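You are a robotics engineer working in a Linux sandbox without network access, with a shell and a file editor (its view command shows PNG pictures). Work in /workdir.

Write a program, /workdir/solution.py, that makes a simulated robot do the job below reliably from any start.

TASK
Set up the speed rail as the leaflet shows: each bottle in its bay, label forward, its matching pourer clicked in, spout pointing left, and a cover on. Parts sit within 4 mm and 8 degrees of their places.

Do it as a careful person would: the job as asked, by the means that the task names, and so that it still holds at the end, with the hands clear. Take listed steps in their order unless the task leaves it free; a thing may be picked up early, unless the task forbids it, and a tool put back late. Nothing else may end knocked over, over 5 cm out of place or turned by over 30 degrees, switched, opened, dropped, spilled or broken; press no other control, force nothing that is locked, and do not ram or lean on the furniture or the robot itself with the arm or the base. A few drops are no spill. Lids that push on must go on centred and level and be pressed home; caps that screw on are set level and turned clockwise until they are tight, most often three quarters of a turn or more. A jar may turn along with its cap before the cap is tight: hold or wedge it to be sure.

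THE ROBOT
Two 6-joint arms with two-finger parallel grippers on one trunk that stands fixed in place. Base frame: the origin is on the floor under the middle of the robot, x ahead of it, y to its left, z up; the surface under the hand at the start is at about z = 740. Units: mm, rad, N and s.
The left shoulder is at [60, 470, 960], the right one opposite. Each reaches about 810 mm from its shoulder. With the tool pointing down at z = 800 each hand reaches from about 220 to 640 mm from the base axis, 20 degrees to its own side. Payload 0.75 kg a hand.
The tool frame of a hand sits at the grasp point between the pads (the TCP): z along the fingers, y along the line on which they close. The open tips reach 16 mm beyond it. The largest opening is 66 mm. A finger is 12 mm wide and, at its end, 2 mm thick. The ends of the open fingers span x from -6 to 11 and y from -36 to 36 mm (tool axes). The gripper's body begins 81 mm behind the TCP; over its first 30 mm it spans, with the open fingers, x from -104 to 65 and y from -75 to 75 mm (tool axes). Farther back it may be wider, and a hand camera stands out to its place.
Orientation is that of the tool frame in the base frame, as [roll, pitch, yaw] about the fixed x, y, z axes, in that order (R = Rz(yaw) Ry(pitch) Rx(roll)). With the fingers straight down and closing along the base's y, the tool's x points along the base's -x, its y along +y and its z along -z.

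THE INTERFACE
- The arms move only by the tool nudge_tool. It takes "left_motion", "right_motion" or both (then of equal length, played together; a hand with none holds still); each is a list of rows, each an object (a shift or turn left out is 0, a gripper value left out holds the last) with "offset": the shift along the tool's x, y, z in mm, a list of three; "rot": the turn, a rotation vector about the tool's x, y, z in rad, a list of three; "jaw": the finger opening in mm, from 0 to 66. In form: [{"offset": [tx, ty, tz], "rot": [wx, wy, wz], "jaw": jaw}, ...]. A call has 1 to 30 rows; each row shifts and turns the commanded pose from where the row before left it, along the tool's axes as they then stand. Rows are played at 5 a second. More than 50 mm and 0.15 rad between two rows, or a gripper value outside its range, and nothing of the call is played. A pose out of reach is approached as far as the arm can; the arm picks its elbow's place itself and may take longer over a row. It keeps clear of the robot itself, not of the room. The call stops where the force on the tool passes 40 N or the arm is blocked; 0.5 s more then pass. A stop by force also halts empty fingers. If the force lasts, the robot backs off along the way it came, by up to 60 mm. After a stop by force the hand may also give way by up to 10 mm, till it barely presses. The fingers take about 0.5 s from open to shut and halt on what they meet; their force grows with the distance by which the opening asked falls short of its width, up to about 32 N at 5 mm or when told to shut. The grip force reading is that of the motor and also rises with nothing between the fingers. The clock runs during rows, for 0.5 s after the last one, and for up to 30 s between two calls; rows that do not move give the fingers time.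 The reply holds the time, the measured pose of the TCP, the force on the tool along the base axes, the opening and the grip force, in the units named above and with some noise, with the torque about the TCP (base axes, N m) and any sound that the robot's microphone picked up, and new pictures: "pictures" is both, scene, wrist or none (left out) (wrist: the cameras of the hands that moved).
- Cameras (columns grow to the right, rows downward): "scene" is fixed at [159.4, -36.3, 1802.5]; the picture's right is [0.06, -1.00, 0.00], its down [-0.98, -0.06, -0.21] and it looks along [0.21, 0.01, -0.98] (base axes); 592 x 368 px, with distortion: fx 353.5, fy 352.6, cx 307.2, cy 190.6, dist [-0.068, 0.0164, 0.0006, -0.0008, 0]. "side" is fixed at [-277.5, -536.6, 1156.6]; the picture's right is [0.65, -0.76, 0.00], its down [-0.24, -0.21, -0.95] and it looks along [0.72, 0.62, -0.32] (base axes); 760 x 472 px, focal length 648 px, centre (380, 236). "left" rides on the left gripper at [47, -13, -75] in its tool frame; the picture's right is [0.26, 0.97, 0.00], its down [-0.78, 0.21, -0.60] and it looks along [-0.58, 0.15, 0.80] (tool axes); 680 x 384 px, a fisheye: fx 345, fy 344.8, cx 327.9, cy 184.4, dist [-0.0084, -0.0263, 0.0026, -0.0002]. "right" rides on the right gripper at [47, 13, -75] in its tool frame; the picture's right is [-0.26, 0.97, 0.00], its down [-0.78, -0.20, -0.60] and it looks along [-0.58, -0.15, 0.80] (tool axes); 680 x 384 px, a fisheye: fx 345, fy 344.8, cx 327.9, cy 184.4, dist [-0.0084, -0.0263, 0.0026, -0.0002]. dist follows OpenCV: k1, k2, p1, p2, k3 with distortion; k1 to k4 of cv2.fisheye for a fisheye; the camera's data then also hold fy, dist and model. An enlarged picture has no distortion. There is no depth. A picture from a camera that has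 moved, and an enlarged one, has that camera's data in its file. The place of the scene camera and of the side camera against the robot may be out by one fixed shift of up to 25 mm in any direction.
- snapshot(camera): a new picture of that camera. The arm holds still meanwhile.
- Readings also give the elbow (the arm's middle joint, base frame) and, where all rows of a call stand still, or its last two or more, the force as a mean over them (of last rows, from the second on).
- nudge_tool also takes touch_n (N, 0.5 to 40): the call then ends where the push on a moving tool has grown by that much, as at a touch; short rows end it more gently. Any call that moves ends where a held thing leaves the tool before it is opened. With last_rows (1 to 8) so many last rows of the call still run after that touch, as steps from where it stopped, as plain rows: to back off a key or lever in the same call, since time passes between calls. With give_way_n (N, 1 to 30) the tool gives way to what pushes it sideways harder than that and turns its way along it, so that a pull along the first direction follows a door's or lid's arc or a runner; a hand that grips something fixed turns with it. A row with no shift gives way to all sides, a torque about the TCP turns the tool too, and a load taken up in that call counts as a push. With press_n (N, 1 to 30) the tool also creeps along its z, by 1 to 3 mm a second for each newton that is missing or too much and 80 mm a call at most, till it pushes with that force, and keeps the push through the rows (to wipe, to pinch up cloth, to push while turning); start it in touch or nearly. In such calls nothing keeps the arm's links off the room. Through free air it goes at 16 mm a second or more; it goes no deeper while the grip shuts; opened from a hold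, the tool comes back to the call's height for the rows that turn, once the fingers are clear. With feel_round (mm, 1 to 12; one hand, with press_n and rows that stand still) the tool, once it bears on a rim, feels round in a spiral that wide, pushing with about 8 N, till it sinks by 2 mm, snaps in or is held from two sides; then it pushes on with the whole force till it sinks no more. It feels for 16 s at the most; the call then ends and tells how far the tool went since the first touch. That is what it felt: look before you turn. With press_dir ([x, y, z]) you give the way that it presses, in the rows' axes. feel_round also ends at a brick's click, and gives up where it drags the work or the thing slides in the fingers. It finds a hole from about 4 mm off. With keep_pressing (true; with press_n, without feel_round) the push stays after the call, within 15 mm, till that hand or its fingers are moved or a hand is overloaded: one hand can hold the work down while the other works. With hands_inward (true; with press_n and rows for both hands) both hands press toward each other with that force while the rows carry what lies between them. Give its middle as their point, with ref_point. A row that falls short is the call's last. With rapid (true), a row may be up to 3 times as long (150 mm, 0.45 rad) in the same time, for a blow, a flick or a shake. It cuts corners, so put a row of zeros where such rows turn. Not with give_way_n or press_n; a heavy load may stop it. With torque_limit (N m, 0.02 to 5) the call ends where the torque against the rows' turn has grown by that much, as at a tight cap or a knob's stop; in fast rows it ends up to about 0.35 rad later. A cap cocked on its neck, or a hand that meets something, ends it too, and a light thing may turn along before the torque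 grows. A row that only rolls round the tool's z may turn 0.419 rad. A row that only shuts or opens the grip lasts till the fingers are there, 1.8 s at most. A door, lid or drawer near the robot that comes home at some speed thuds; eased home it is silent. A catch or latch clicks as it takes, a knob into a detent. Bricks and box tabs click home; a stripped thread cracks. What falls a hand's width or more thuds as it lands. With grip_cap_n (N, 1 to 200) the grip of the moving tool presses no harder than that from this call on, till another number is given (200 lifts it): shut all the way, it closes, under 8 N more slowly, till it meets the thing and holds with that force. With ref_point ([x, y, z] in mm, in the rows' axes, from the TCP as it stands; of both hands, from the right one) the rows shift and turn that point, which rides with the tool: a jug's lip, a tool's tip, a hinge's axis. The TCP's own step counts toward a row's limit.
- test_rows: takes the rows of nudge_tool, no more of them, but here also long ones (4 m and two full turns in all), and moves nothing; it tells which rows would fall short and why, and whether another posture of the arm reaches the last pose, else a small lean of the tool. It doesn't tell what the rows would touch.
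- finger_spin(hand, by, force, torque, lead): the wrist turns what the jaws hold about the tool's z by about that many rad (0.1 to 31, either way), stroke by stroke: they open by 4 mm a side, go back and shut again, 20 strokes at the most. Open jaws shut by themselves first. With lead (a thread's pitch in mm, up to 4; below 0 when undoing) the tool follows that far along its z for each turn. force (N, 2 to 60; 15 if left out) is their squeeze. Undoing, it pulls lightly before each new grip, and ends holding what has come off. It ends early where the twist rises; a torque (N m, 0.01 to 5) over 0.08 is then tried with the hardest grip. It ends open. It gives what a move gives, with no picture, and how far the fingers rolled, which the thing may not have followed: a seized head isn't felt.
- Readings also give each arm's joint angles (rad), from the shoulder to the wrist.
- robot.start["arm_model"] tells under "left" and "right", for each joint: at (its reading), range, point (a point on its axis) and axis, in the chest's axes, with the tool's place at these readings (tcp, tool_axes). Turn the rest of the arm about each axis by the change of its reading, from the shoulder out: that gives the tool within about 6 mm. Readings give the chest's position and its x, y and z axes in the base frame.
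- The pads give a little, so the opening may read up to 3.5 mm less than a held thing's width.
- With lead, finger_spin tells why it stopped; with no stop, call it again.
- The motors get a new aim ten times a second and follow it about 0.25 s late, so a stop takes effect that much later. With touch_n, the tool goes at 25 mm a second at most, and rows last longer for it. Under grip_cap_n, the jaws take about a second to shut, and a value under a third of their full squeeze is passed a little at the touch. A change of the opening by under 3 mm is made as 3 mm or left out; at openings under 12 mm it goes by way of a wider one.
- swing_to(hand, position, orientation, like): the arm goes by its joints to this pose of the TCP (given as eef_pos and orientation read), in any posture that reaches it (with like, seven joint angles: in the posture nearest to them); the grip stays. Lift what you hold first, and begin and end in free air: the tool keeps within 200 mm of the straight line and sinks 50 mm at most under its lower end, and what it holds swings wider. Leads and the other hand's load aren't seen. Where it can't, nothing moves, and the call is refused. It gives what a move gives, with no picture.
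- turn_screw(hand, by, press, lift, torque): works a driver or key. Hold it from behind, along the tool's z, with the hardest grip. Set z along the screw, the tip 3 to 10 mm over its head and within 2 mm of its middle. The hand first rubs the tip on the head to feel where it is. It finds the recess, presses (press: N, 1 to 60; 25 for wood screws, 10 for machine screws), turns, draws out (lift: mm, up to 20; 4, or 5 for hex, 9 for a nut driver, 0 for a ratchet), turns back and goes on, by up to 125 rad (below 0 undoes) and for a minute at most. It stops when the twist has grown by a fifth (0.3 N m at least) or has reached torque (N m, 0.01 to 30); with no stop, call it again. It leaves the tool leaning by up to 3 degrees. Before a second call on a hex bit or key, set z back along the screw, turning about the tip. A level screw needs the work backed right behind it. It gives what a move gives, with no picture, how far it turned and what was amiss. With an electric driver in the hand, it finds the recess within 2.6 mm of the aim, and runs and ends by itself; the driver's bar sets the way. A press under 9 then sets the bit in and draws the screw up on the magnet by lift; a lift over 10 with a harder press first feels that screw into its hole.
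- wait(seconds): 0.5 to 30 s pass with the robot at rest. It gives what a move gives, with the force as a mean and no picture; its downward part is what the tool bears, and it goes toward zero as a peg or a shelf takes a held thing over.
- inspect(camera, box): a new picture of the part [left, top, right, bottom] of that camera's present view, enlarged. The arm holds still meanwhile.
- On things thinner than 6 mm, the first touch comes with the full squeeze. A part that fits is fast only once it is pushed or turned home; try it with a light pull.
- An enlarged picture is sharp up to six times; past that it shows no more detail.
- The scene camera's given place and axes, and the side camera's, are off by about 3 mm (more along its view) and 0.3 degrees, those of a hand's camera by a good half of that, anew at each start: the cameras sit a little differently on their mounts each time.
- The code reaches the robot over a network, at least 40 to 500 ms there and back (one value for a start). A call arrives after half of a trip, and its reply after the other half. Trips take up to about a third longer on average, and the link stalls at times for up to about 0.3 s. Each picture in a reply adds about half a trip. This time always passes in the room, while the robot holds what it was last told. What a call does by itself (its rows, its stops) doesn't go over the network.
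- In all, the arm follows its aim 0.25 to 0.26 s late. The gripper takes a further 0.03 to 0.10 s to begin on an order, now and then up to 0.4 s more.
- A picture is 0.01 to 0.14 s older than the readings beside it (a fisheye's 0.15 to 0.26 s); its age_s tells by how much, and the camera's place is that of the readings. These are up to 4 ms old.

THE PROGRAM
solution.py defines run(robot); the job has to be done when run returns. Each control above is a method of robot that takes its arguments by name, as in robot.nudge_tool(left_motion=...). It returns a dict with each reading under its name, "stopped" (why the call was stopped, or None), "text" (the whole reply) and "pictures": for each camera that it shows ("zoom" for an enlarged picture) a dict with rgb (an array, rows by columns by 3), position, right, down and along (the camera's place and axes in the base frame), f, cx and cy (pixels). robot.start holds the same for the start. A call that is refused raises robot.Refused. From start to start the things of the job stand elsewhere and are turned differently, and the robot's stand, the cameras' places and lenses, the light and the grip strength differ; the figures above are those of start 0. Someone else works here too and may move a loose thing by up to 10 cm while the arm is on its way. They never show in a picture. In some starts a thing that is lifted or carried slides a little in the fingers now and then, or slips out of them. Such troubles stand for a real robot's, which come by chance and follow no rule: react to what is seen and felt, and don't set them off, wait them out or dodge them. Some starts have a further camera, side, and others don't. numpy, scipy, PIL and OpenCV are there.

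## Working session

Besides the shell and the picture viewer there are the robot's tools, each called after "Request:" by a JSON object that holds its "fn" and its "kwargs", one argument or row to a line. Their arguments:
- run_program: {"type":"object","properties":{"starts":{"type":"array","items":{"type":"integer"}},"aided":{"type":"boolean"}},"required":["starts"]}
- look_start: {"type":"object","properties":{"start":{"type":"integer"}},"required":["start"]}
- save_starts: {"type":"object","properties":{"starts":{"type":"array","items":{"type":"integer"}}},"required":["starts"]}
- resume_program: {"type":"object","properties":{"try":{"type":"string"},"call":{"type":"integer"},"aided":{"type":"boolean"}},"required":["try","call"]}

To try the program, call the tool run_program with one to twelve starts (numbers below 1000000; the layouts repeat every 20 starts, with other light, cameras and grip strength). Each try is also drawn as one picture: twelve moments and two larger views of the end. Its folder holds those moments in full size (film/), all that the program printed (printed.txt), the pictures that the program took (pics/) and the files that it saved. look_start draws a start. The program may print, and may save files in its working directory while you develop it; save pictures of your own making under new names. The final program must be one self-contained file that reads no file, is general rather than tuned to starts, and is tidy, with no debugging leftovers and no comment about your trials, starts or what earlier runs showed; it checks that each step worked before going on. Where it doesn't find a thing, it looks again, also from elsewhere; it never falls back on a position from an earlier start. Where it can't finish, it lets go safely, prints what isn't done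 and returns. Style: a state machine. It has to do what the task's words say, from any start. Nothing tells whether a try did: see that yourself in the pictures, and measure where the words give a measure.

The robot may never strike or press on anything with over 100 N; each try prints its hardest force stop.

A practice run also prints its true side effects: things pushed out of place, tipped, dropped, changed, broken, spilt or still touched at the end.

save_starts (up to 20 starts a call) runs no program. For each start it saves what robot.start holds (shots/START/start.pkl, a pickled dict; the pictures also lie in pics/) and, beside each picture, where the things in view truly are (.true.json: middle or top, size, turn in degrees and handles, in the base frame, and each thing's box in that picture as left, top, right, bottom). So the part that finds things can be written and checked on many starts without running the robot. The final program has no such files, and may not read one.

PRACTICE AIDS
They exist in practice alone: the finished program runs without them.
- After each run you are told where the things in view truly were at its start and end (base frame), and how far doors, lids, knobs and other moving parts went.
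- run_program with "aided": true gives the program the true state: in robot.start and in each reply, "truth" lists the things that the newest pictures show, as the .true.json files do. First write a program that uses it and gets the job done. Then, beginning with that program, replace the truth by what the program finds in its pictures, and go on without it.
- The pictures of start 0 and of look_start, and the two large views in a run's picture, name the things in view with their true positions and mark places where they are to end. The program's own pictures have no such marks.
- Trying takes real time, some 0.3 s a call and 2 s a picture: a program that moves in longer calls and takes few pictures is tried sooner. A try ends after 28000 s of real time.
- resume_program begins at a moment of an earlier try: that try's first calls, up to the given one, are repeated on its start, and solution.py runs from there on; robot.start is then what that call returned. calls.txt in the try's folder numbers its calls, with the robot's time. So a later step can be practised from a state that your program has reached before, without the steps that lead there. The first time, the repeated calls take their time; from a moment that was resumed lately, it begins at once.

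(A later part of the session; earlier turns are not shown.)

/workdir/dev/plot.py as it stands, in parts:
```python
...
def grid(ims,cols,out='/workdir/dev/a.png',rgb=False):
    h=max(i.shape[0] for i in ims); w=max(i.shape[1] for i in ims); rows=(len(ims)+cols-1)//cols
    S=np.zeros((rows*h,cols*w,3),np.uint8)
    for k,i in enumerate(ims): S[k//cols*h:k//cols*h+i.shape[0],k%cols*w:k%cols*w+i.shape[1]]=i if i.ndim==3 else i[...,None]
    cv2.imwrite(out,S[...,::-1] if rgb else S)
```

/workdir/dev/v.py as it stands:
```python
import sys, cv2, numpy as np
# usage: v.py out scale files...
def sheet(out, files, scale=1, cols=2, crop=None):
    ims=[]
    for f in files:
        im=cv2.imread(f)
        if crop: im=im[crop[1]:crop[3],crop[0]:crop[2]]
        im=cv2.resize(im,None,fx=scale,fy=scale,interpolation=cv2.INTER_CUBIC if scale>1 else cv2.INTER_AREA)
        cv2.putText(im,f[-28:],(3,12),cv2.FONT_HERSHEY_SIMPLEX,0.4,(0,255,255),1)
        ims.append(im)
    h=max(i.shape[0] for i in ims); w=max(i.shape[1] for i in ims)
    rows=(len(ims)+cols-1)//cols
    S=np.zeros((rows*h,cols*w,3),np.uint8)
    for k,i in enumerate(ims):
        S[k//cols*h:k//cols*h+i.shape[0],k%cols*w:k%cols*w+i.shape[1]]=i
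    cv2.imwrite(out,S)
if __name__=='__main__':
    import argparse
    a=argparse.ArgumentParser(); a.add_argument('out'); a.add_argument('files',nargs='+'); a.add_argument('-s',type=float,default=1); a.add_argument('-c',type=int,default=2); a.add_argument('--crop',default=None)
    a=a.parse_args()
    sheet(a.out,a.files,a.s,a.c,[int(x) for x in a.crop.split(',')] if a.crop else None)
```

Request:
{"fn": "run_program", "kwargs": {
  "starts": [0,1,2,3,4,5,6,7,8,9],
  "aided": true
}}

```text
start 0: the program ran to its end; ended at 16 s after 17 calls; force stops 0; side effects: none; picture: runs/012_start0/film.png
truly, at the start (base frame, mm): gin batch bottle middle [605.0, -235.0, 820.0], turned -22.0 degrees; dust cover middle [318.0, 90.0, 771.0], turned 146.0 degrees; rum batch bottle middle [412.0, 362.0, 820.0], turned 23.0 degrees; dust cover middle [365.0, 7.0, 771.0], turned 121.0 degrees; lime batch bottle middle [356.0, -255.0, 820.0], turned -109.0 degrees; dust cover middle [250.0, -121.0, 771.0], turned 132.0 degrees; syrup batch bottle middle [514.0, 360.0, 820.0], turned -89.0 degrees; dust cover middle [228.0, -62.0, 771.0], turned -92.0 degrees; berry batch bottle middle [285.0, 402.0, 820.0], turned 71.0 degrees; dust cover middle [271.0, -252.0, 771.0], turned -16.0 degrees; blue pourer middle [220.0, 125.0, 789.0], turned -60.0 degrees; red pourer middle [221.0, 21.0, 789.0], turned -140.0 degrees; green pourer middle [219.0, 229.0, 789.0], turned -15.0 degrees; yellow pourer middle [220.0, 177.0, 789.0], turned -90.0 degrees; purple pourer middle [220.0, 73.0, 789.0], turned -110.0 degrees; pourer block middle [220.0, 125.0, 756.0], turned -90.0 degrees
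truly, at the end (base frame, mm): gin batch bottle middle [605.0, -235.0, 820.0], turned -22.0 degrees; dust cover middle [318.0, 90.0, 771.0], turned 146.0 degrees; rum batch bottle middle [412.0, 362.0, 820.0], turned 23.0 degrees; dust cover middle [365.0, 7.0, 771.0], turned 121.0 degrees; lime batch bottle middle [356.0, -255.0, 820.0], turned -109.0 degrees; dust cover middle [250.0, -121.0, 771.0], turned 132.0 degrees; syrup batch bottle middle [514.0, 360.0, 820.0], turned -89.0 degrees; dust cover middle [228.0, -62.0, 771.0], turned -92.0 degrees; berry batch bottle middle [285.0, 402.0, 820.0], turned 71.0 degrees; dust cover middle [271.0, -252.0, 771.0], turned -16.0 degrees; blue pourer middle [220.0, 125.0, 789.0], turned -60.0 degrees; red pourer middle [221.0, 21.0, 789.0], turned -140.0 degrees; green pourer middle [219.0, 229.0, 789.0], turned -15.0 degrees; yellow pourer middle [220.0, 177.0, 789.0], turned -90.0 degrees; purple pourer middle [220.0, 73.0, 789.0], turned -110.0 degrees; ice strainer middle [250.0, 650.0, 765.0], turned 90.0 degrees

start 1: the program ran to its end; ended at 14 s after 17 calls; force stops 0; side effects: none; picture: runs/012_start1/film.png
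truly, at the start (base frame, mm): gin batch bottle middle [627.0, -343.0, 820.0], turned -172.0 degrees; dust cover middle [363.0, -128.0, 771.0], turned 88.0 degrees; rum batch bottle middle [464.0, 191.0, 820.0], turned -130.0 degrees; dust cover middle [428.0, -209.0, 771.0], turned 43.0 degrees; lime batch bottle middle [487.0, -353.0, 820.0], turned 13.0 degrees; dust cover middle [353.0, -200.0, 771.0], turned 64.0 degrees; syrup batch bottle middle [530.0, 320.0, 820.0], turned -62.0 degrees; dust cover middle [332.0, -275.0, 771.0], turned -118.0 degrees; berry batch bottle middle [353.0, 274.0, 820.0], turned -87.0 degrees; dust cover middle [327.0, -370.0, 771.0], turned 99.0 degrees; blue pourer middle [363.0, 49.0, 789.0], turned -56.0 degrees; red pourer middle [370.0, -55.0, 789.0], turned -136.0 degrees; green pourer middle [356.0, 153.0, 789.0], turned -11.0 degrees; yellow pourer middle [359.0, 101.0, 789.0], turned -86.0 degrees; purple pourer middle [366.0, -3.0, 789.0], turned -106.0 degrees; pourer block middle [363.0, 49.0, 756.0], turned -86.0 degrees
truly, at the end (base frame, mm): gin batch bottle middle [627.0, -343.0, 820.0], turned -172.0 degrees; dust cover middle [363.0, -128.0, 771.0], turned 88.0 degrees; rum batch bottle middle [464.0, 191.0, 820.0], turned -130.0 degrees; dust cover middle [428.0, -209.0, 771.0], turned 43.0 degrees; lime batch bottle middle [487.0, -353.0, 820.0], turned 13.0 degrees; dust cover middle [353.0, -200.0, 771.0], turned 64.0 degrees; syrup batch bottle middle [530.0, 320.0, 820.0], turned -62.0 degrees; dust cover middle [332.0, -275.0, 771.0], turned -118.0 degrees; berry batch bottle middle [353.0, 274.0, 820.0], turned -87.0 degrees; dust cover middle [327.0, -370.0, 771.0], turned 99.0 degrees;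 blue pourer middle [363.0, 49.0, 789.0], turned -56.0 degrees; red pourer middle [370.0, -55.0, 789.0], turned -136.0 degrees; green pourer middle [356.0, 153.0, 789.0], turned -11.0 degrees; yellow pourer middle [359.0, 101.0, 789.0], turned -86.0 degrees; purple pourer middle [366.0, -3.0, 789.0], turned -106.0 degrees; valve block middle [330.0, 730.0, 750.0], turned -90.0 degrees

start 2: the program ran to its end; ended at 11 s after 17 calls; force stops 0; side effects: none; picture: runs/012_start2/film.png
truly, at the start (base frame, mm): gin batch bottle middle [435.0, -251.0, 820.0], turned -26.0 degrees; dust cover middle [268.0, -136.0, 771.0], turned 113.0 degrees; rum batch bottle middle [581.0, 262.0, 820.0], turned 95.0 degrees; dust cover middle [403.0, -109.0, 771.0], turned -84.0 degrees; lime batch bottle middle [406.0, -344.0, 820.0], turned 59.0 degrees; dust cover middle [350.0, -103.0, 771.0], turned 94.0 degrees; syrup batch bottle middle [534.0, 371.0, 820.0], turned -142.0 degrees; dust cover middle [415.0, -173.0, 771.0], turned 108.0 degrees; berry batch bottle middle [356.0, 335.0, 820.0], turned -41.0 degrees; dust cover middle [352.0, -208.0, 771.0], turned 137.0 degrees; blue pourer middle [286.0, 127.0, 789.0], turned -55.0 degrees; red pourer middle [295.0, 24.0, 789.0], turned -135.0 degrees; green pourer middle [276.0, 231.0, 789.0], turned -10.0 degrees; yellow pourer middle [281.0, 179.0, 789.0], turned -85.0 degrees; purple pourer middle [290.0, 76.0, 789.0], turned -105.0 degrees; pourer block middle [286.0, 127.0, 756.0], turned -85.0 degrees
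truly, at the end (base frame, mm): gin batch bottle middle [435.0, -251.0, 820.0], turned -26.0 degrees; dust cover middle [268.0, -136.0, 771.0], turned 113.0 degrees; rum batch bottle middle [581.0, 262.0, 820.0], turned 95.0 degrees; dust cover middle [403.0, -109.0, 771.0], turned -84.0 degrees; lime batch bottle middle [406.0, -344.0, 820.0], turned 59.0 degrees; dust cover middle [350.0, -103.0, 771.0], turned 94.0 degrees; syrup batch bottle middle [534.0, 371.0, 820.0], turned -142.0 degrees; dust cover middle [415.0, -173.0, 771.0], turned 108.0 degrees; berry batch bottle middle [356.0, 335.0, 820.0], turned -41.0 degrees; dust cover middle [352.0, -208.0, 771.0], turned 137.0 degrees; blue pourer middle [286.0, 127.0, 789.0], turned -55.0 degrees; red pourer middle [295.0, 24.0, 789.0], turned -135.0 degrees; green pourer middle [276.0, 231.0, 789.0], turned -10.0 degrees; yellow pourer middle [281.0, 179.0, 789.0], turned -85.0 degrees; purple pourer middle [290.0, 76.0, 789.0], turned -105.0 degrees; ice strainer middle [300.0, 600.0, 765.0], turned 90.0 degrees

start 3: the program ran to its end; ended at 21 s after 17 calls; force stops 0; side effects: none; picture: runs/012_start3/film.png
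truly, at the start (base frame, mm): gin batch bottle middle [587.0, -181.0, 820.0], turned 8.0 degrees; dust cover middle [327.0, 191.0, 771.0], turned 56.0 degrees; rum batch bottle middle [372.0, 402.0, 820.0], turned 91.0 degrees; dust cover middle [366.0, -89.0, 771.0], turned -130.0 degrees; lime batch bottle middle [442.0, -144.0, 820.0], turned 62.0 degrees; dust cover middle [365.0, -177.0, 771.0], turned 65.0 degrees; syrup batch bottle middle [484.0, 424.0, 820.0], turned -34.0 degrees; dust cover middle [228.0, -120.0, 771.0], turned 100.0 degrees; berry batch bottle middle [357.0, 500.0, 820.0], turned -55.0 degrees; dust cover middle [237.0, -195.0, 771.0], turned 67.0 degrees; blue pourer middle [236.0, 238.0, 789.0], turned -61.0 degrees; red pourer middle [234.0, 134.0, 789.0], turned -141.0 degrees; green pourer middle [238.0, 342.0, 789.0], turned -16.0 degrees; yellow pourer middle [237.0, 290.0, 789.0], turned -91.0 degrees; purple pourer middle [235.0, 186.0, 789.0], turned -111.0 degrees; pourer block middle [236.0, 238.0, 756.0], turned -91.0 degrees
truly, at the end (base frame, mm): gin batch bottle middle [587.0, -181.0, 820.0], turned 8.0 degrees; dust cover middle [327.0, 191.0, 771.0], turned 56.0 degrees; rum batch bottle middle [372.0, 402.0, 820.0], turned 91.0 degrees; dust cover middle [366.0, -89.0, 771.0], turned -130.0 degrees; lime batch bottle middle [442.0, -144.0, 820.0], turned 62.0 degrees; dust cover middle [365.0, -177.0, 771.0], turned 65.0 degrees; syrup batch bottle middle [484.0, 424.0, 820.0], turned -34.0 degrees; dust cover middle [228.0, -120.0, 771.0], turned 100.0 degrees; berry batch bottle middle [357.0, 500.0, 820.0], turned -55.0 degrees; dust cover middle [237.0, -195.0, 771.0], turned 67.0 degrees; blue pourer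 middle [236.0, 238.0, 789.0], turned -61.0 degrees; red pourer middle [234.0, 134.0, 789.0], turned -141.0 degrees; green pourer middle [238.0, 342.0, 789.0], turned -16.0 degrees; yellow pourer middle [237.0, 290.0, 789.0], turned -91.0 degrees; purple pourer middle [235.0, 186.0, 789.0], turned -111.0 degrees; ice strainer middle [250.0, 750.0, 765.0], turned 90.0 degrees

start 4: the program ran to its end; ended at 15 s after 17 calls; force stops 0; side effects: none; picture: runs/012_start4/film.png
truly, at the start (base frame, mm): gin batch bottle middle [610.0, -226.0, 820.0], turned -145.0 degrees; dust cover middle [436.0, 47.0, 771.0], turned 86.0 degrees; rum batch bottle middle [461.0, 434.0, 820.0], turned 100.0 degrees; dust cover middle [397.0, -52.0, 771.0], turned -167.0 degrees; lime batch bottle middle [445.0, -242.0, 820.0], turned 157.0 degrees; dust cover middle [309.0, 5.0, 771.0], turned 89.0 degrees; syrup batch bottle middle [622.0, 440.0, 820.0], turned 167.0 degrees; dust cover middle [490.0, -171.0, 771.0], turned 99.0 degrees; berry batch bottle middle [365.0, 423.0, 820.0], turned 14.0 degrees; dust cover middle [400.0, -116.0, 771.0], turned 117.0 degrees; blue pourer middle [351.0, 197.0, 789.0], turned -55.0 degrees; red pourer middle [360.0, 93.0, 789.0], turned -135.0 degrees; green pourer middle [341.0, 300.0, 789.0], turned -10.0 degrees; yellow pourer middle [346.0, 249.0, 789.0], turned -85.0 degrees; purple pourer middle [356.0, 145.0, 789.0], turned -105.0 degrees; pourer block middle [351.0, 197.0, 756.0], turned -85.0 degrees
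truly, at the end (base frame, mm): gin batch bottle middle [610.0, -226.0, 820.0], turned -145.0 degrees; dust cover middle [436.0, 47.0, 771.0], turned 86.0 degrees; rum batch bottle middle [461.0, 434.0, 820.0], turned 100.0 degrees; dust cover middle [397.0, -52.0, 771.0], turned -167.0 degrees; lime batch bottle middle [445.0, -242.0, 820.0], turned 157.0 degrees; dust cover middle [309.0, 5.0, 771.0], turned 89.0 degrees; syrup batch bottle middle [622.0, 440.0, 820.0], turned 167.0 degrees; dust cover middle [490.0, -171.0, 771.0], turned 99.0 degrees; berry batch bottle middle [365.0, 423.0, 820.0], turned 14.0 degrees; dust cover middle [400.0, -116.0, 771.0], turned 117.0 degrees; blue pourer middle [351.0, 197.0, 789.0], turned -55.0 degrees; red pourer middle [360.0, 93.0, 789.0], turned -135.0 degrees; green pourer middle [341.0, 300.0, 789.0], turned -10.0 degrees; yellow pourer middle [346.0, 249.0, 789.0], turned -85.0 degrees; purple pourer middle [356.0, 145.0, 789.0], turned -105.0 degrees; ice strainer middle [350.0, 700.0, 765.0], turned 90.0 degrees

start 5: the program ran to its end; ended at 16 s after 17 calls; force stops 0; side effects: none; picture: runs/012_start5/film.png
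truly, at the start (base frame, mm): gin batch bottle middle [596.0, -290.0, 820.0], turned 33.0 degrees; dust cover middle [266.0, 21.0, 771.0], turned 95.0 degrees; rum batch bottle middle [475.0, 316.0, 820.0], turned 130.0 degrees; dust cover middle [278.0, -60.0, 771.0], turned -104.0 degrees; lime batch bottle middle [481.0, -308.0, 820.0], turned 155.0 degrees; dust cover middle [395.0, -251.0, 771.0], turned 89.0 degrees; syrup batch bottle middle [635.0, 265.0, 820.0], turned -121.0 degrees; dust cover middle [306.0, -173.0, 771.0], turned 62.0 degrees; berry batch bottle middle [276.0, 344.0, 820.0], turned 103.0 degrees; dust cover middle [400.0, -347.0, 771.0], turned 18.0 degrees; blue pourer middle [392.0, 9.0, 789.0], turned -66.0 degrees; red pourer middle [382.0, -94.0, 789.0], turned -146.0 degrees; green pourer middle [403.0, 113.0, 789.0], turned -21.0 degrees; yellow pourer middle [398.0, 61.0, 789.0], turned -96.0 degrees; purple pourer middle [387.0, -42.0, 789.0], turned -116.0 degrees; pourer block middle [392.0, 9.0, 756.0], turned -96.0 degrees
truly, at the end (base frame, mm): gin batch bottle middle [596.0, -290.0, 820.0], turned 33.0 degrees; dust cover middle [266.0, 21.0, 771.0], turned 95.0 degrees; rum batch bottle middle [475.0, 316.0, 820.0], turned 130.0 degrees; dust cover middle [278.0, -60.0, 771.0], turned -104.0 degrees; lime batch bottle middle [481.0, -308.0, 820.0], turned 155.0 degrees; dust cover middle [395.0, -251.0, 771.0], turned 89.0 degrees; syrup batch bottle middle [635.0, 265.0, 820.0], turned -121.0 degrees; dust cover middle [306.0, -173.0, 771.0], turned 62.0 degrees; berry batch bottle middle [276.0, 344.0, 820.0], turned 103.0 degrees; dust cover middle [400.0, -347.0, 771.0], turned 18.0 degrees; blue pourer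 middle [392.0, 9.0, 789.0], turned -66.0 degrees; red pourer middle [382.0, -94.0, 789.0], turned -146.0 degrees; green pourer middle [403.0, 113.0, 789.0], turned -21.0 degrees; yellow pourer middle [398.0, 61.0, 789.0], turned -96.0 degrees; purple pourer middle [387.0, -42.0, 789.0], turned -116.0 degrees; ice strainer middle [300.0, 600.0, 765.0], turned 90.0 degrees

start 6: the program ran to its end; ended at 11 s after 17 calls; force stops 0; side effects: none; picture: runs/012_start6/film.png
truly, at the start (base frame, mm): gin batch bottle middle [614.0, -290.0, 820.0], turned 135.0 degrees; dust cover middle [376.0, -135.0, 771.0], turned 86.0 degrees; rum batch bottle middle [374.0, 339.0, 820.0], turned 89.0 degrees; dust cover middle [231.0, -40.0, 771.0], turned -179.0 degrees; lime batch bottle middle [482.0, -279.0, 820.0], turned -36.0 degrees; dust cover middle [367.0, -56.0, 771.0], turned -147.0 degrees; syrup batch bottle middle [576.0, 372.0, 820.0], turned 2.0 degrees; dust cover middle [308.0, -161.0, 771.0], turned 75.0 degrees; berry batch bottle middle [293.0, 397.0, 820.0], turned -67.0 degrees; dust cover middle [349.0, -293.0, 771.0], turned -147.0 degrees; blue pourer middle [315.0, 160.0, 789.0], turned -66.0 degrees; red pourer middle [305.0, 57.0, 789.0], turned -146.0 degrees; green pourer middle [325.0, 264.0, 789.0], turned -21.0 degrees; yellow pourer middle [320.0, 212.0, 789.0], turned -96.0 degrees; purple pourer middle [310.0, 109.0, 789.0], turned -116.0 degrees; pourer block middle [315.0, 160.0, 756.0], turned -96.0 degrees
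truly, at the end (base frame, mm): gin batch bottle middle [614.0, -290.0, 820.0], turned 135.0 degrees; dust cover middle [376.0, -135.0, 771.0], turned 86.0 degrees; rum batch bottle middle [374.0, 339.0, 820.0], turned 89.0 degrees; dust cover middle [231.0, -40.0, 771.0], turned -179.0 degrees; lime batch bottle middle [482.0, -279.0, 820.0], turned -36.0 degrees; dust cover middle [367.0, -56.0, 771.0], turned -147.0 degrees; syrup batch bottle middle [576.0, 372.0, 820.0], turned 2.0 degrees; dust cover middle [308.0, -161.0, 771.0], turned 75.0 degrees; berry batch bottle middle [293.0, 397.0, 820.0], turned -67.0 degrees; dust cover middle [349.0, -293.0, 771.0], turned -147.0 degrees; blue pourer middle [315.0, 160.0, 789.0], turned -66.0 degrees; red pourer middle [305.0, 57.0, 789.0], turned -146.0 degrees; green pourer middle [325.0, 264.0, 789.0], turned -21.0 degrees; yellow pourer middle [320.0, 212.0, 789.0], turned -96.0 degrees; purple pourer middle [310.0, 109.0, 789.0], turned -116.0 degrees; ice strainer middle [250.0, 650.0, 765.0], turned 90.0 degrees

start 7: the program ran to its end; ended at 12 s after 17 calls; force stops 0; side effects: none; picture: runs/012_start7/film.png
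truly, at the start (base frame, mm): gin batch bottle middle [644.0, -185.0, 820.0], turned -144.0 degrees; dust cover middle [323.0, 98.0, 771.0], turned 69.0 degrees; rum batch bottle middle [350.0, 307.0, 820.0], turned -104.0 degrees; dust cover middle [309.0, -43.0, 771.0], turned 176.0 degrees; lime batch bottle middle [512.0, -210.0, 820.0], turned -163.0 degrees; dust cover middle [373.0, 17.0, 771.0], turned 102.0 degrees; syrup batch bottle middle [608.0, 392.0, 820.0], turned 96.0 degrees; dust cover middle [297.0, -123.0, 771.0], turned 49.0 degrees; berry batch bottle middle [314.0, 409.0, 820.0], turned -48.0 degrees; dust cover middle [286.0, -205.0, 771.0], turned -150.0 degrees; blue pourer middle [239.0, 183.0, 789.0], turned -64.0 degrees; red pourer middle [231.0, 79.0, 789.0], turned -144.0 degrees; green pourer middle [247.0, 287.0, 789.0], turned -19.0 degrees; yellow pourer middle [243.0, 235.0, 789.0], turned -94.0 degrees; purple pourer middle [235.0, 131.0, 789.0], turned -114.0 degrees; pourer block middle [239.0, 183.0, 756.0], turned -94.0 degrees
truly, at the end (base frame, mm): gin batch bottle middle [644.0, -185.0, 820.0], turned -144.0 degrees; dust cover middle [323.0, 98.0, 771.0], turned 69.0 degrees; rum batch bottle middle [350.0, 307.0, 820.0], turned -104.0 degrees; dust cover middle [309.0, -43.0, 771.0], turned 176.0 degrees; lime batch bottle middle [512.0, -210.0, 820.0], turned -163.0 degrees; dust cover middle [373.0, 17.0, 771.0], turned 102.0 degrees; syrup batch bottle middle [608.0, 392.0, 820.0], turned 96.0 degrees; dust cover middle [297.0, -123.0, 771.0], turned 49.0 degrees; berry batch bottle middle [314.0, 409.0, 820.0], turned -48.0 degrees; dust cover middle [286.0, -205.0, 771.0], turned -150.0 degrees; blue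 pourer middle [239.0, 183.0, 789.0], turned -64.0 degrees; red pourer middle [231.0, 79.0, 789.0], turned -144.0 degrees; green pourer middle [247.0, 287.0, 789.0], turned -19.0 degrees; yellow pourer middle [243.0, 235.0, 789.0], turned -94.0 degrees; purple pourer middle [235.0, 131.0, 789.0], turned -114.0 degrees; ice strainer middle [250.0, 700.0, 765.0], turned 90.0 degrees

start 8: the program ran to its end; ended at 15 s after 17 calls; force stops 0; side effects: none; picture: runs/012_start8/film.png
truly, at the start (base frame, mm): gin batch bottle middle [569.0, -274.0, 820.0], turned 94.0 degrees; dust cover middle [262.0, -121.0, 771.0], turned 110.0 degrees; rum batch bottle middle [382.0, 271.0, 820.0], turned -13.0 degrees; dust cover middle [324.0, -136.0, 771.0], turned -41.0 degrees; lime batch bottle middle [469.0, -298.0, 820.0], turned 164.0 degrees; dust cover middle [231.0, -213.0, 771.0], turned 85.0 degrees; syrup batch bottle middle [517.0, 287.0, 820.0], turned -140.0 degrees; dust cover middle [395.0, -281.0, 771.0], turned 146.0 degrees; berry batch bottle middle [294.0, 334.0, 820.0], turned 106.0 degrees; dust cover middle [262.0, -290.0, 771.0], turned -131.0 degrees; blue pourer middle [290.0, 82.0, 789.0], turned -45.0 degrees; red pourer middle [316.0, -19.0, 789.0], turned -125.0 degrees; green pourer middle [264.0, 183.0, 789.0], turned 0.0 degrees; yellow pourer middle [277.0, 133.0, 789.0], turned -75.0 degrees; purple pourer middle [303.0, 32.0, 789.0], turned -95.0 degrees; pourer block middle [290.0, 82.0, 756.0], turned -75.0 degrees
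truly, at the end (base frame, mm): gin batch bottle middle [569.0, -274.0, 820.0], turned 94.0 degrees; dust cover middle [262.0, -121.0, 771.0], turned 110.0 degrees; rum batch bottle middle [382.0, 271.0, 820.0], turned -13.0 degrees; dust cover middle [324.0, -136.0, 771.0], turned -41.0 degrees; lime batch bottle middle [469.0, -298.0, 820.0], turned 164.0 degrees; dust cover middle [231.0, -213.0, 771.0], turned 85.0 degrees; syrup batch bottle middle [517.0, 287.0, 820.0], turned -140.0 degrees; dust cover middle [395.0, -281.0, 771.0], turned 146.0 degrees; berry batch bottle middle [294.0, 334.0, 820.0], turned 106.0 degrees; dust cover middle [262.0, -290.0, 771.0], turned -131.0 degrees; blue pourer middle [290.0, 82.0, 789.0], turned -45.0 degrees; red pourer middle [316.0, -19.0, 789.0], turned -125.0 degrees; green pourer middle [264.0, 183.0, 789.0], turned 0.0 degrees; yellow pourer middle [277.0, 133.0, 789.0], turned -75.0 degrees; purple pourer middle [303.0, 32.0, 789.0], turned -95.0 degrees; ice strainer middle [250.0, 600.0, 765.0], turned 90.0 degrees

start 9: the program ran to its end; ended at 13 s after 17 calls; force stops 0; side effects: none; picture: runs/012_start9/film.png
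truly, at the start (base frame, mm): gin batch bottle middle [608.0, -285.0, 820.0], turned -75.0 degrees; dust cover middle [323.0, -64.0, 771.0], turned 88.0 degrees; rum batch bottle middle [411.0, 319.0, 820.0], turned -154.0 degrees; dust cover middle [388.0, -77.0, 771.0], turned 16.0 degrees; lime batch bottle middle [483.0, -247.0, 820.0], turned -2.0 degrees; dust cover middle [266.0, -62.0, 771.0], turned 57.0 degrees; syrup batch bottle middle [704.0, 420.0, 820.0], turned -99.0 degrees; dust cover middle [317.0, -222.0, 771.0], turned 69.0 degrees; berry batch bottle middle [316.0, 394.0, 820.0], turned 128.0 degrees; dust cover middle [391.0, -261.0, 771.0], turned 118.0 degrees; blue pourer middle [322.0, 130.0, 789.0], turned -37.0 degrees; red pourer middle [362.0, 34.0, 789.0], turned -117.0 degrees; green pourer middle [282.0, 226.0, 789.0], turned 8.0 degrees; yellow pourer middle [302.0, 178.0, 789.0], turned -67.0 degrees; purple pourer middle [342.0, 82.0, 789.0], turned -87.0 degrees; pourer block middle [322.0, 130.0, 756.0], turned -67.0 degrees
truly, at the end (base frame, mm): gin batch bottle middle [608.0, -285.0, 820.0], turned -75.0 degrees; dust cover middle [323.0, -64.0, 771.0], turned 88.0 degrees; rum batch bottle middle [411.0, 319.0, 820.0], turned -154.0 degrees; dust cover middle [388.0, -77.0, 771.0], turned 16.0 degrees; lime batch bottle middle [483.0, -247.0, 820.0], turned -2.0 degrees; dust cover middle [266.0, -62.0, 771.0], turned 57.0 degrees; syrup batch bottle middle [704.0, 420.0, 820.0], turned -99.0 degrees; dust cover middle [317.0, -222.0, 771.0], turned 69.0 degrees; berry batch bottle middle [316.0, 394.0, 820.0], turned 128.0 degrees; dust cover middle [391.0, -261.0, 771.0], turned 118.0 degrees; blue pourer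 middle [322.0, 130.0, 789.0], turned -37.0 degrees; red pourer middle [362.0, 34.0, 789.0], turned -117.0 degrees; green pourer middle [282.0, 226.0, 789.0], turned 8.0 degrees; yellow pourer middle [302.0, 178.0, 789.0], turned -67.0 degrees; purple pourer middle [342.0, 82.0, 789.0], turned -87.0 degrees; ice strainer middle [300.0, 650.0, 765.0], turned 90.0 degrees
```

```bash
cd /workdir; python dev/v.py dev/a.png runs/012_start5/pics/*.png -s 1 -c 3; python dev/v.py dev/b.png runs/012_start{0,1,2,3,4,5,6,7,8,9}/pics/*_scene.png -s 0.7 -c 4
```

```text
(no output)
```

View /workdir/dev/a.png

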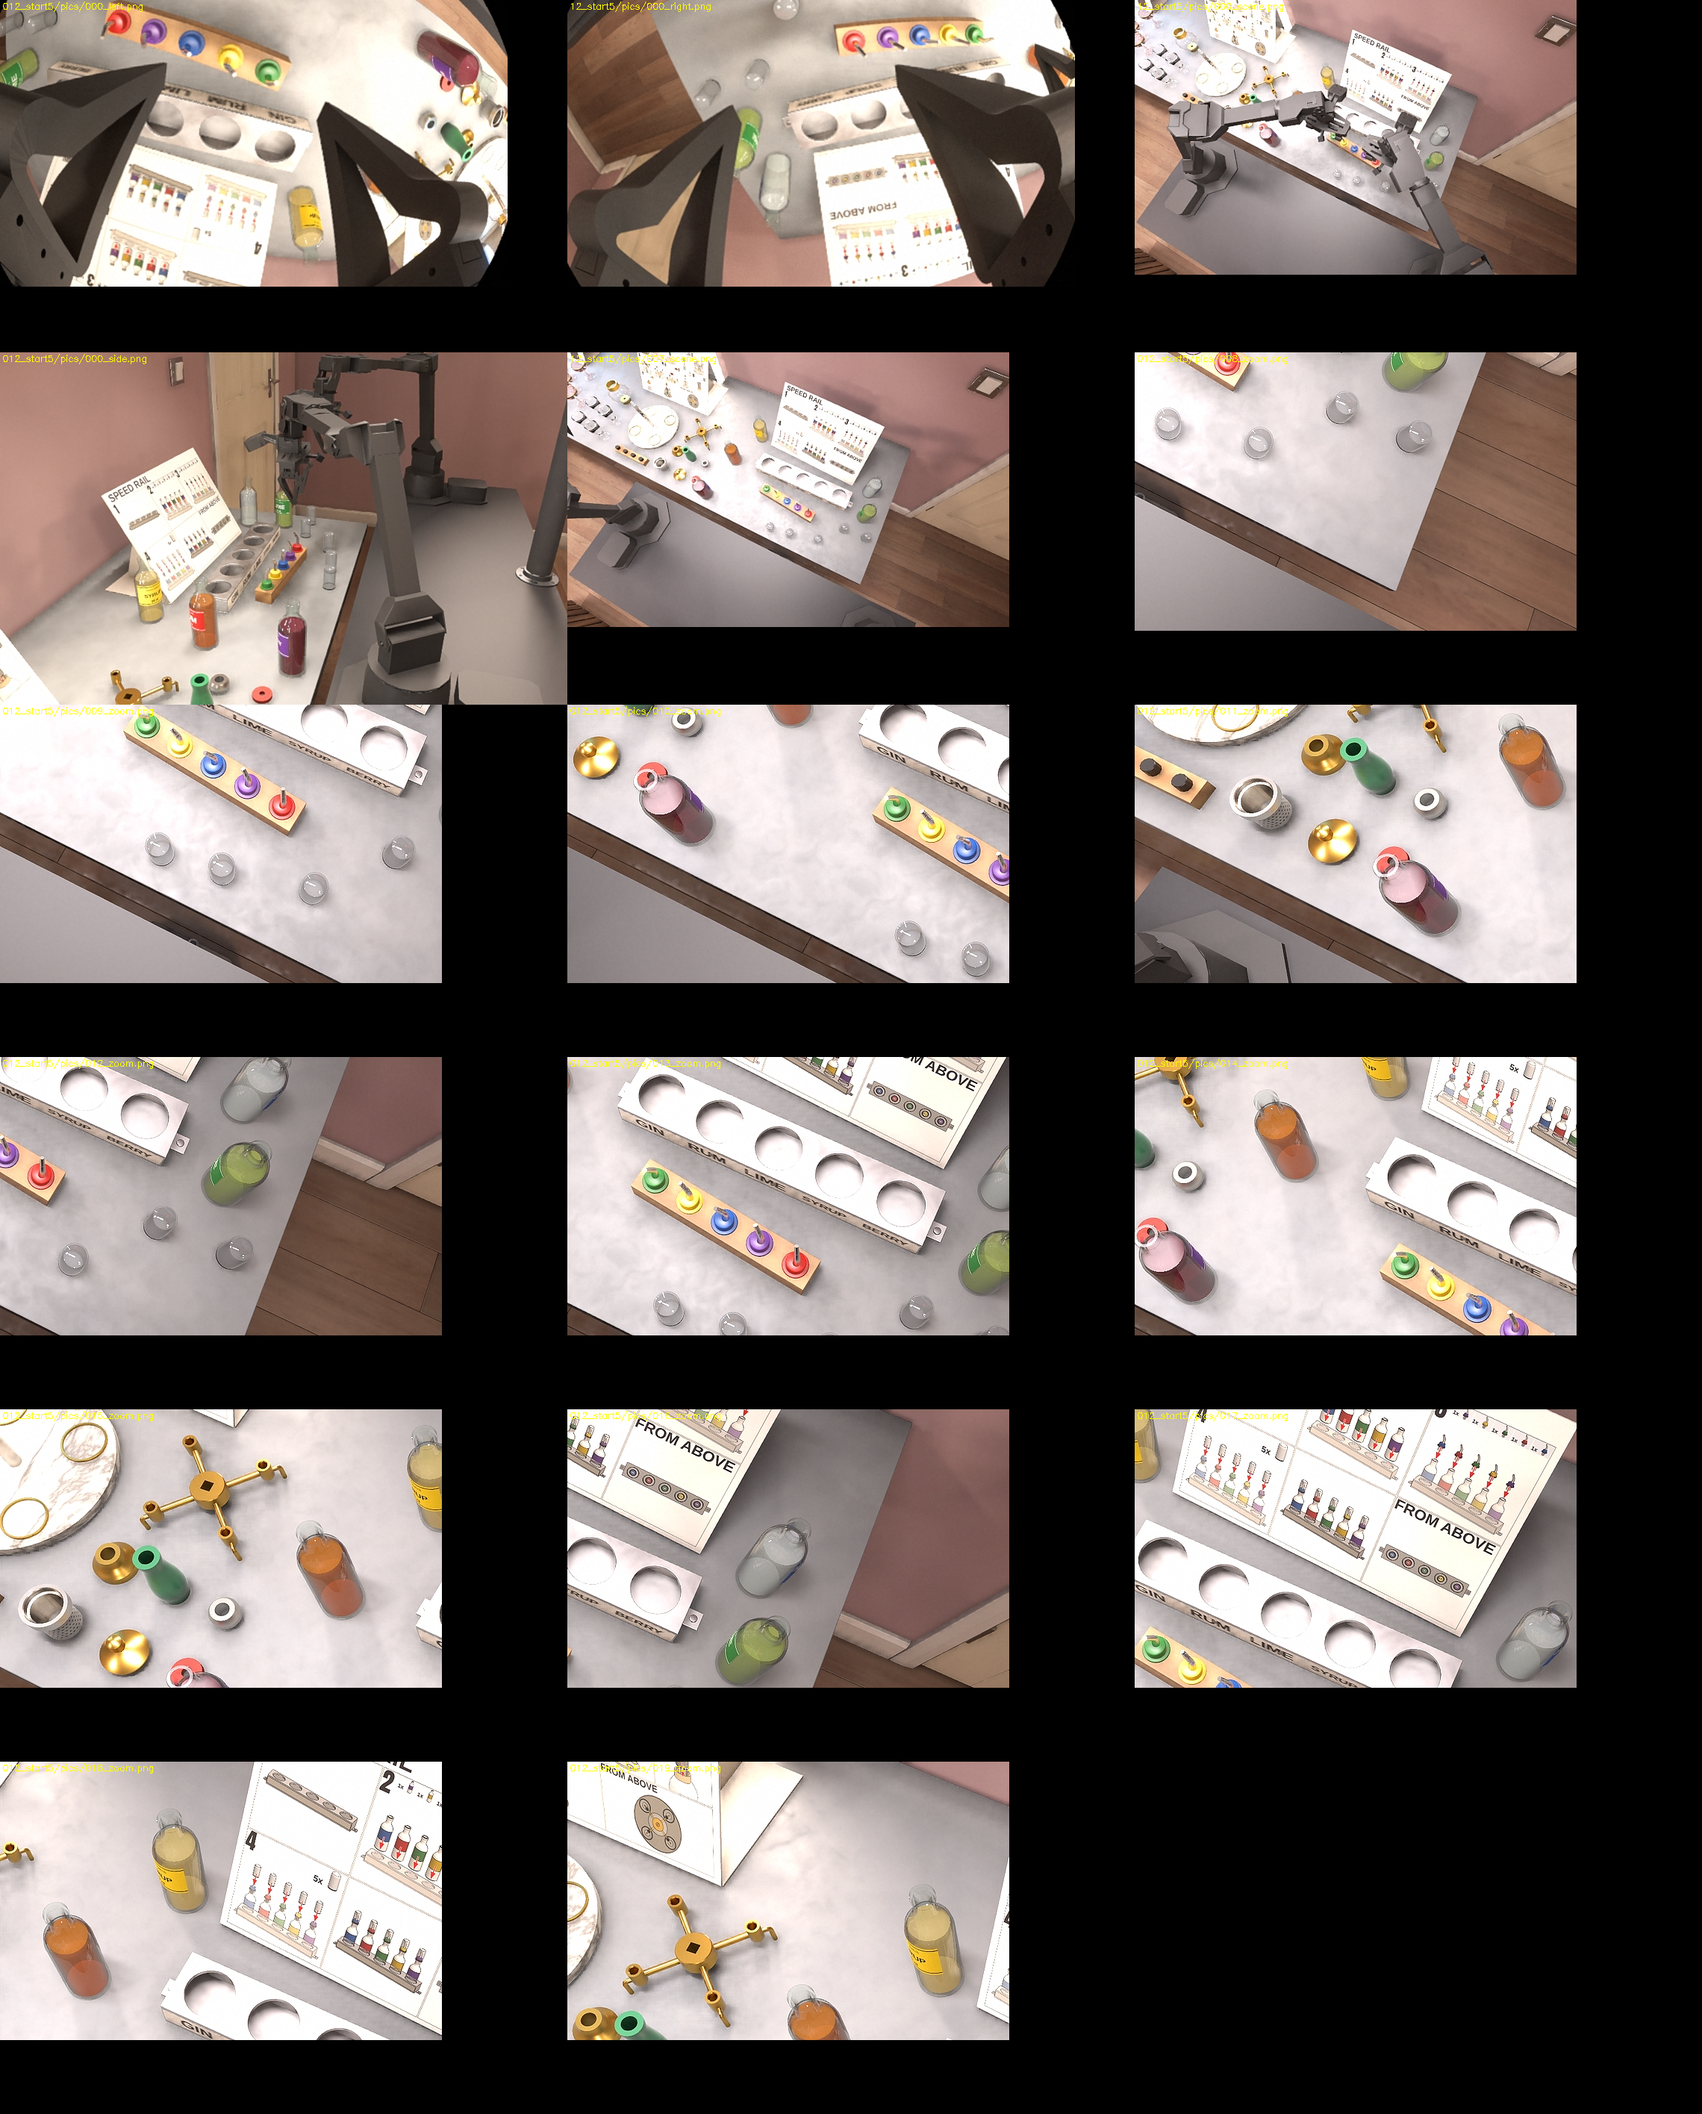

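```bash
cd /workdir; ls runs/007_start0/pics | grep png | tr '\n' ' '; python - <<'E'
import sys; sys.path.insert(0,'dev')
from base import *
from plot import grid
st,log=pickle.load(open('runs/007_start0/log.pkl','rb'))
ims=[o['pictures']['zoom']['rgb'] for n,t,k,o in log if n=='inspect' and k['camera']=='left']
print(len(ims)); grid([cv2.resize(ims[i],(560,560)) for i in (0,1,3,5,7,8)],3,rgb=True)
E
```

```text
000_left.png 000_right.png 000_scene.png 000_side.png 005_zoom.png 010_zoom.png 016_zoom.png 018_zoom.png 019_zoom.png 021_zoom.png 028_zoom.png 029_zoom.png 031_zoom.png 040_zoom.png 042_zoom.png 044_zoom.png 045_zoom.png 10
```

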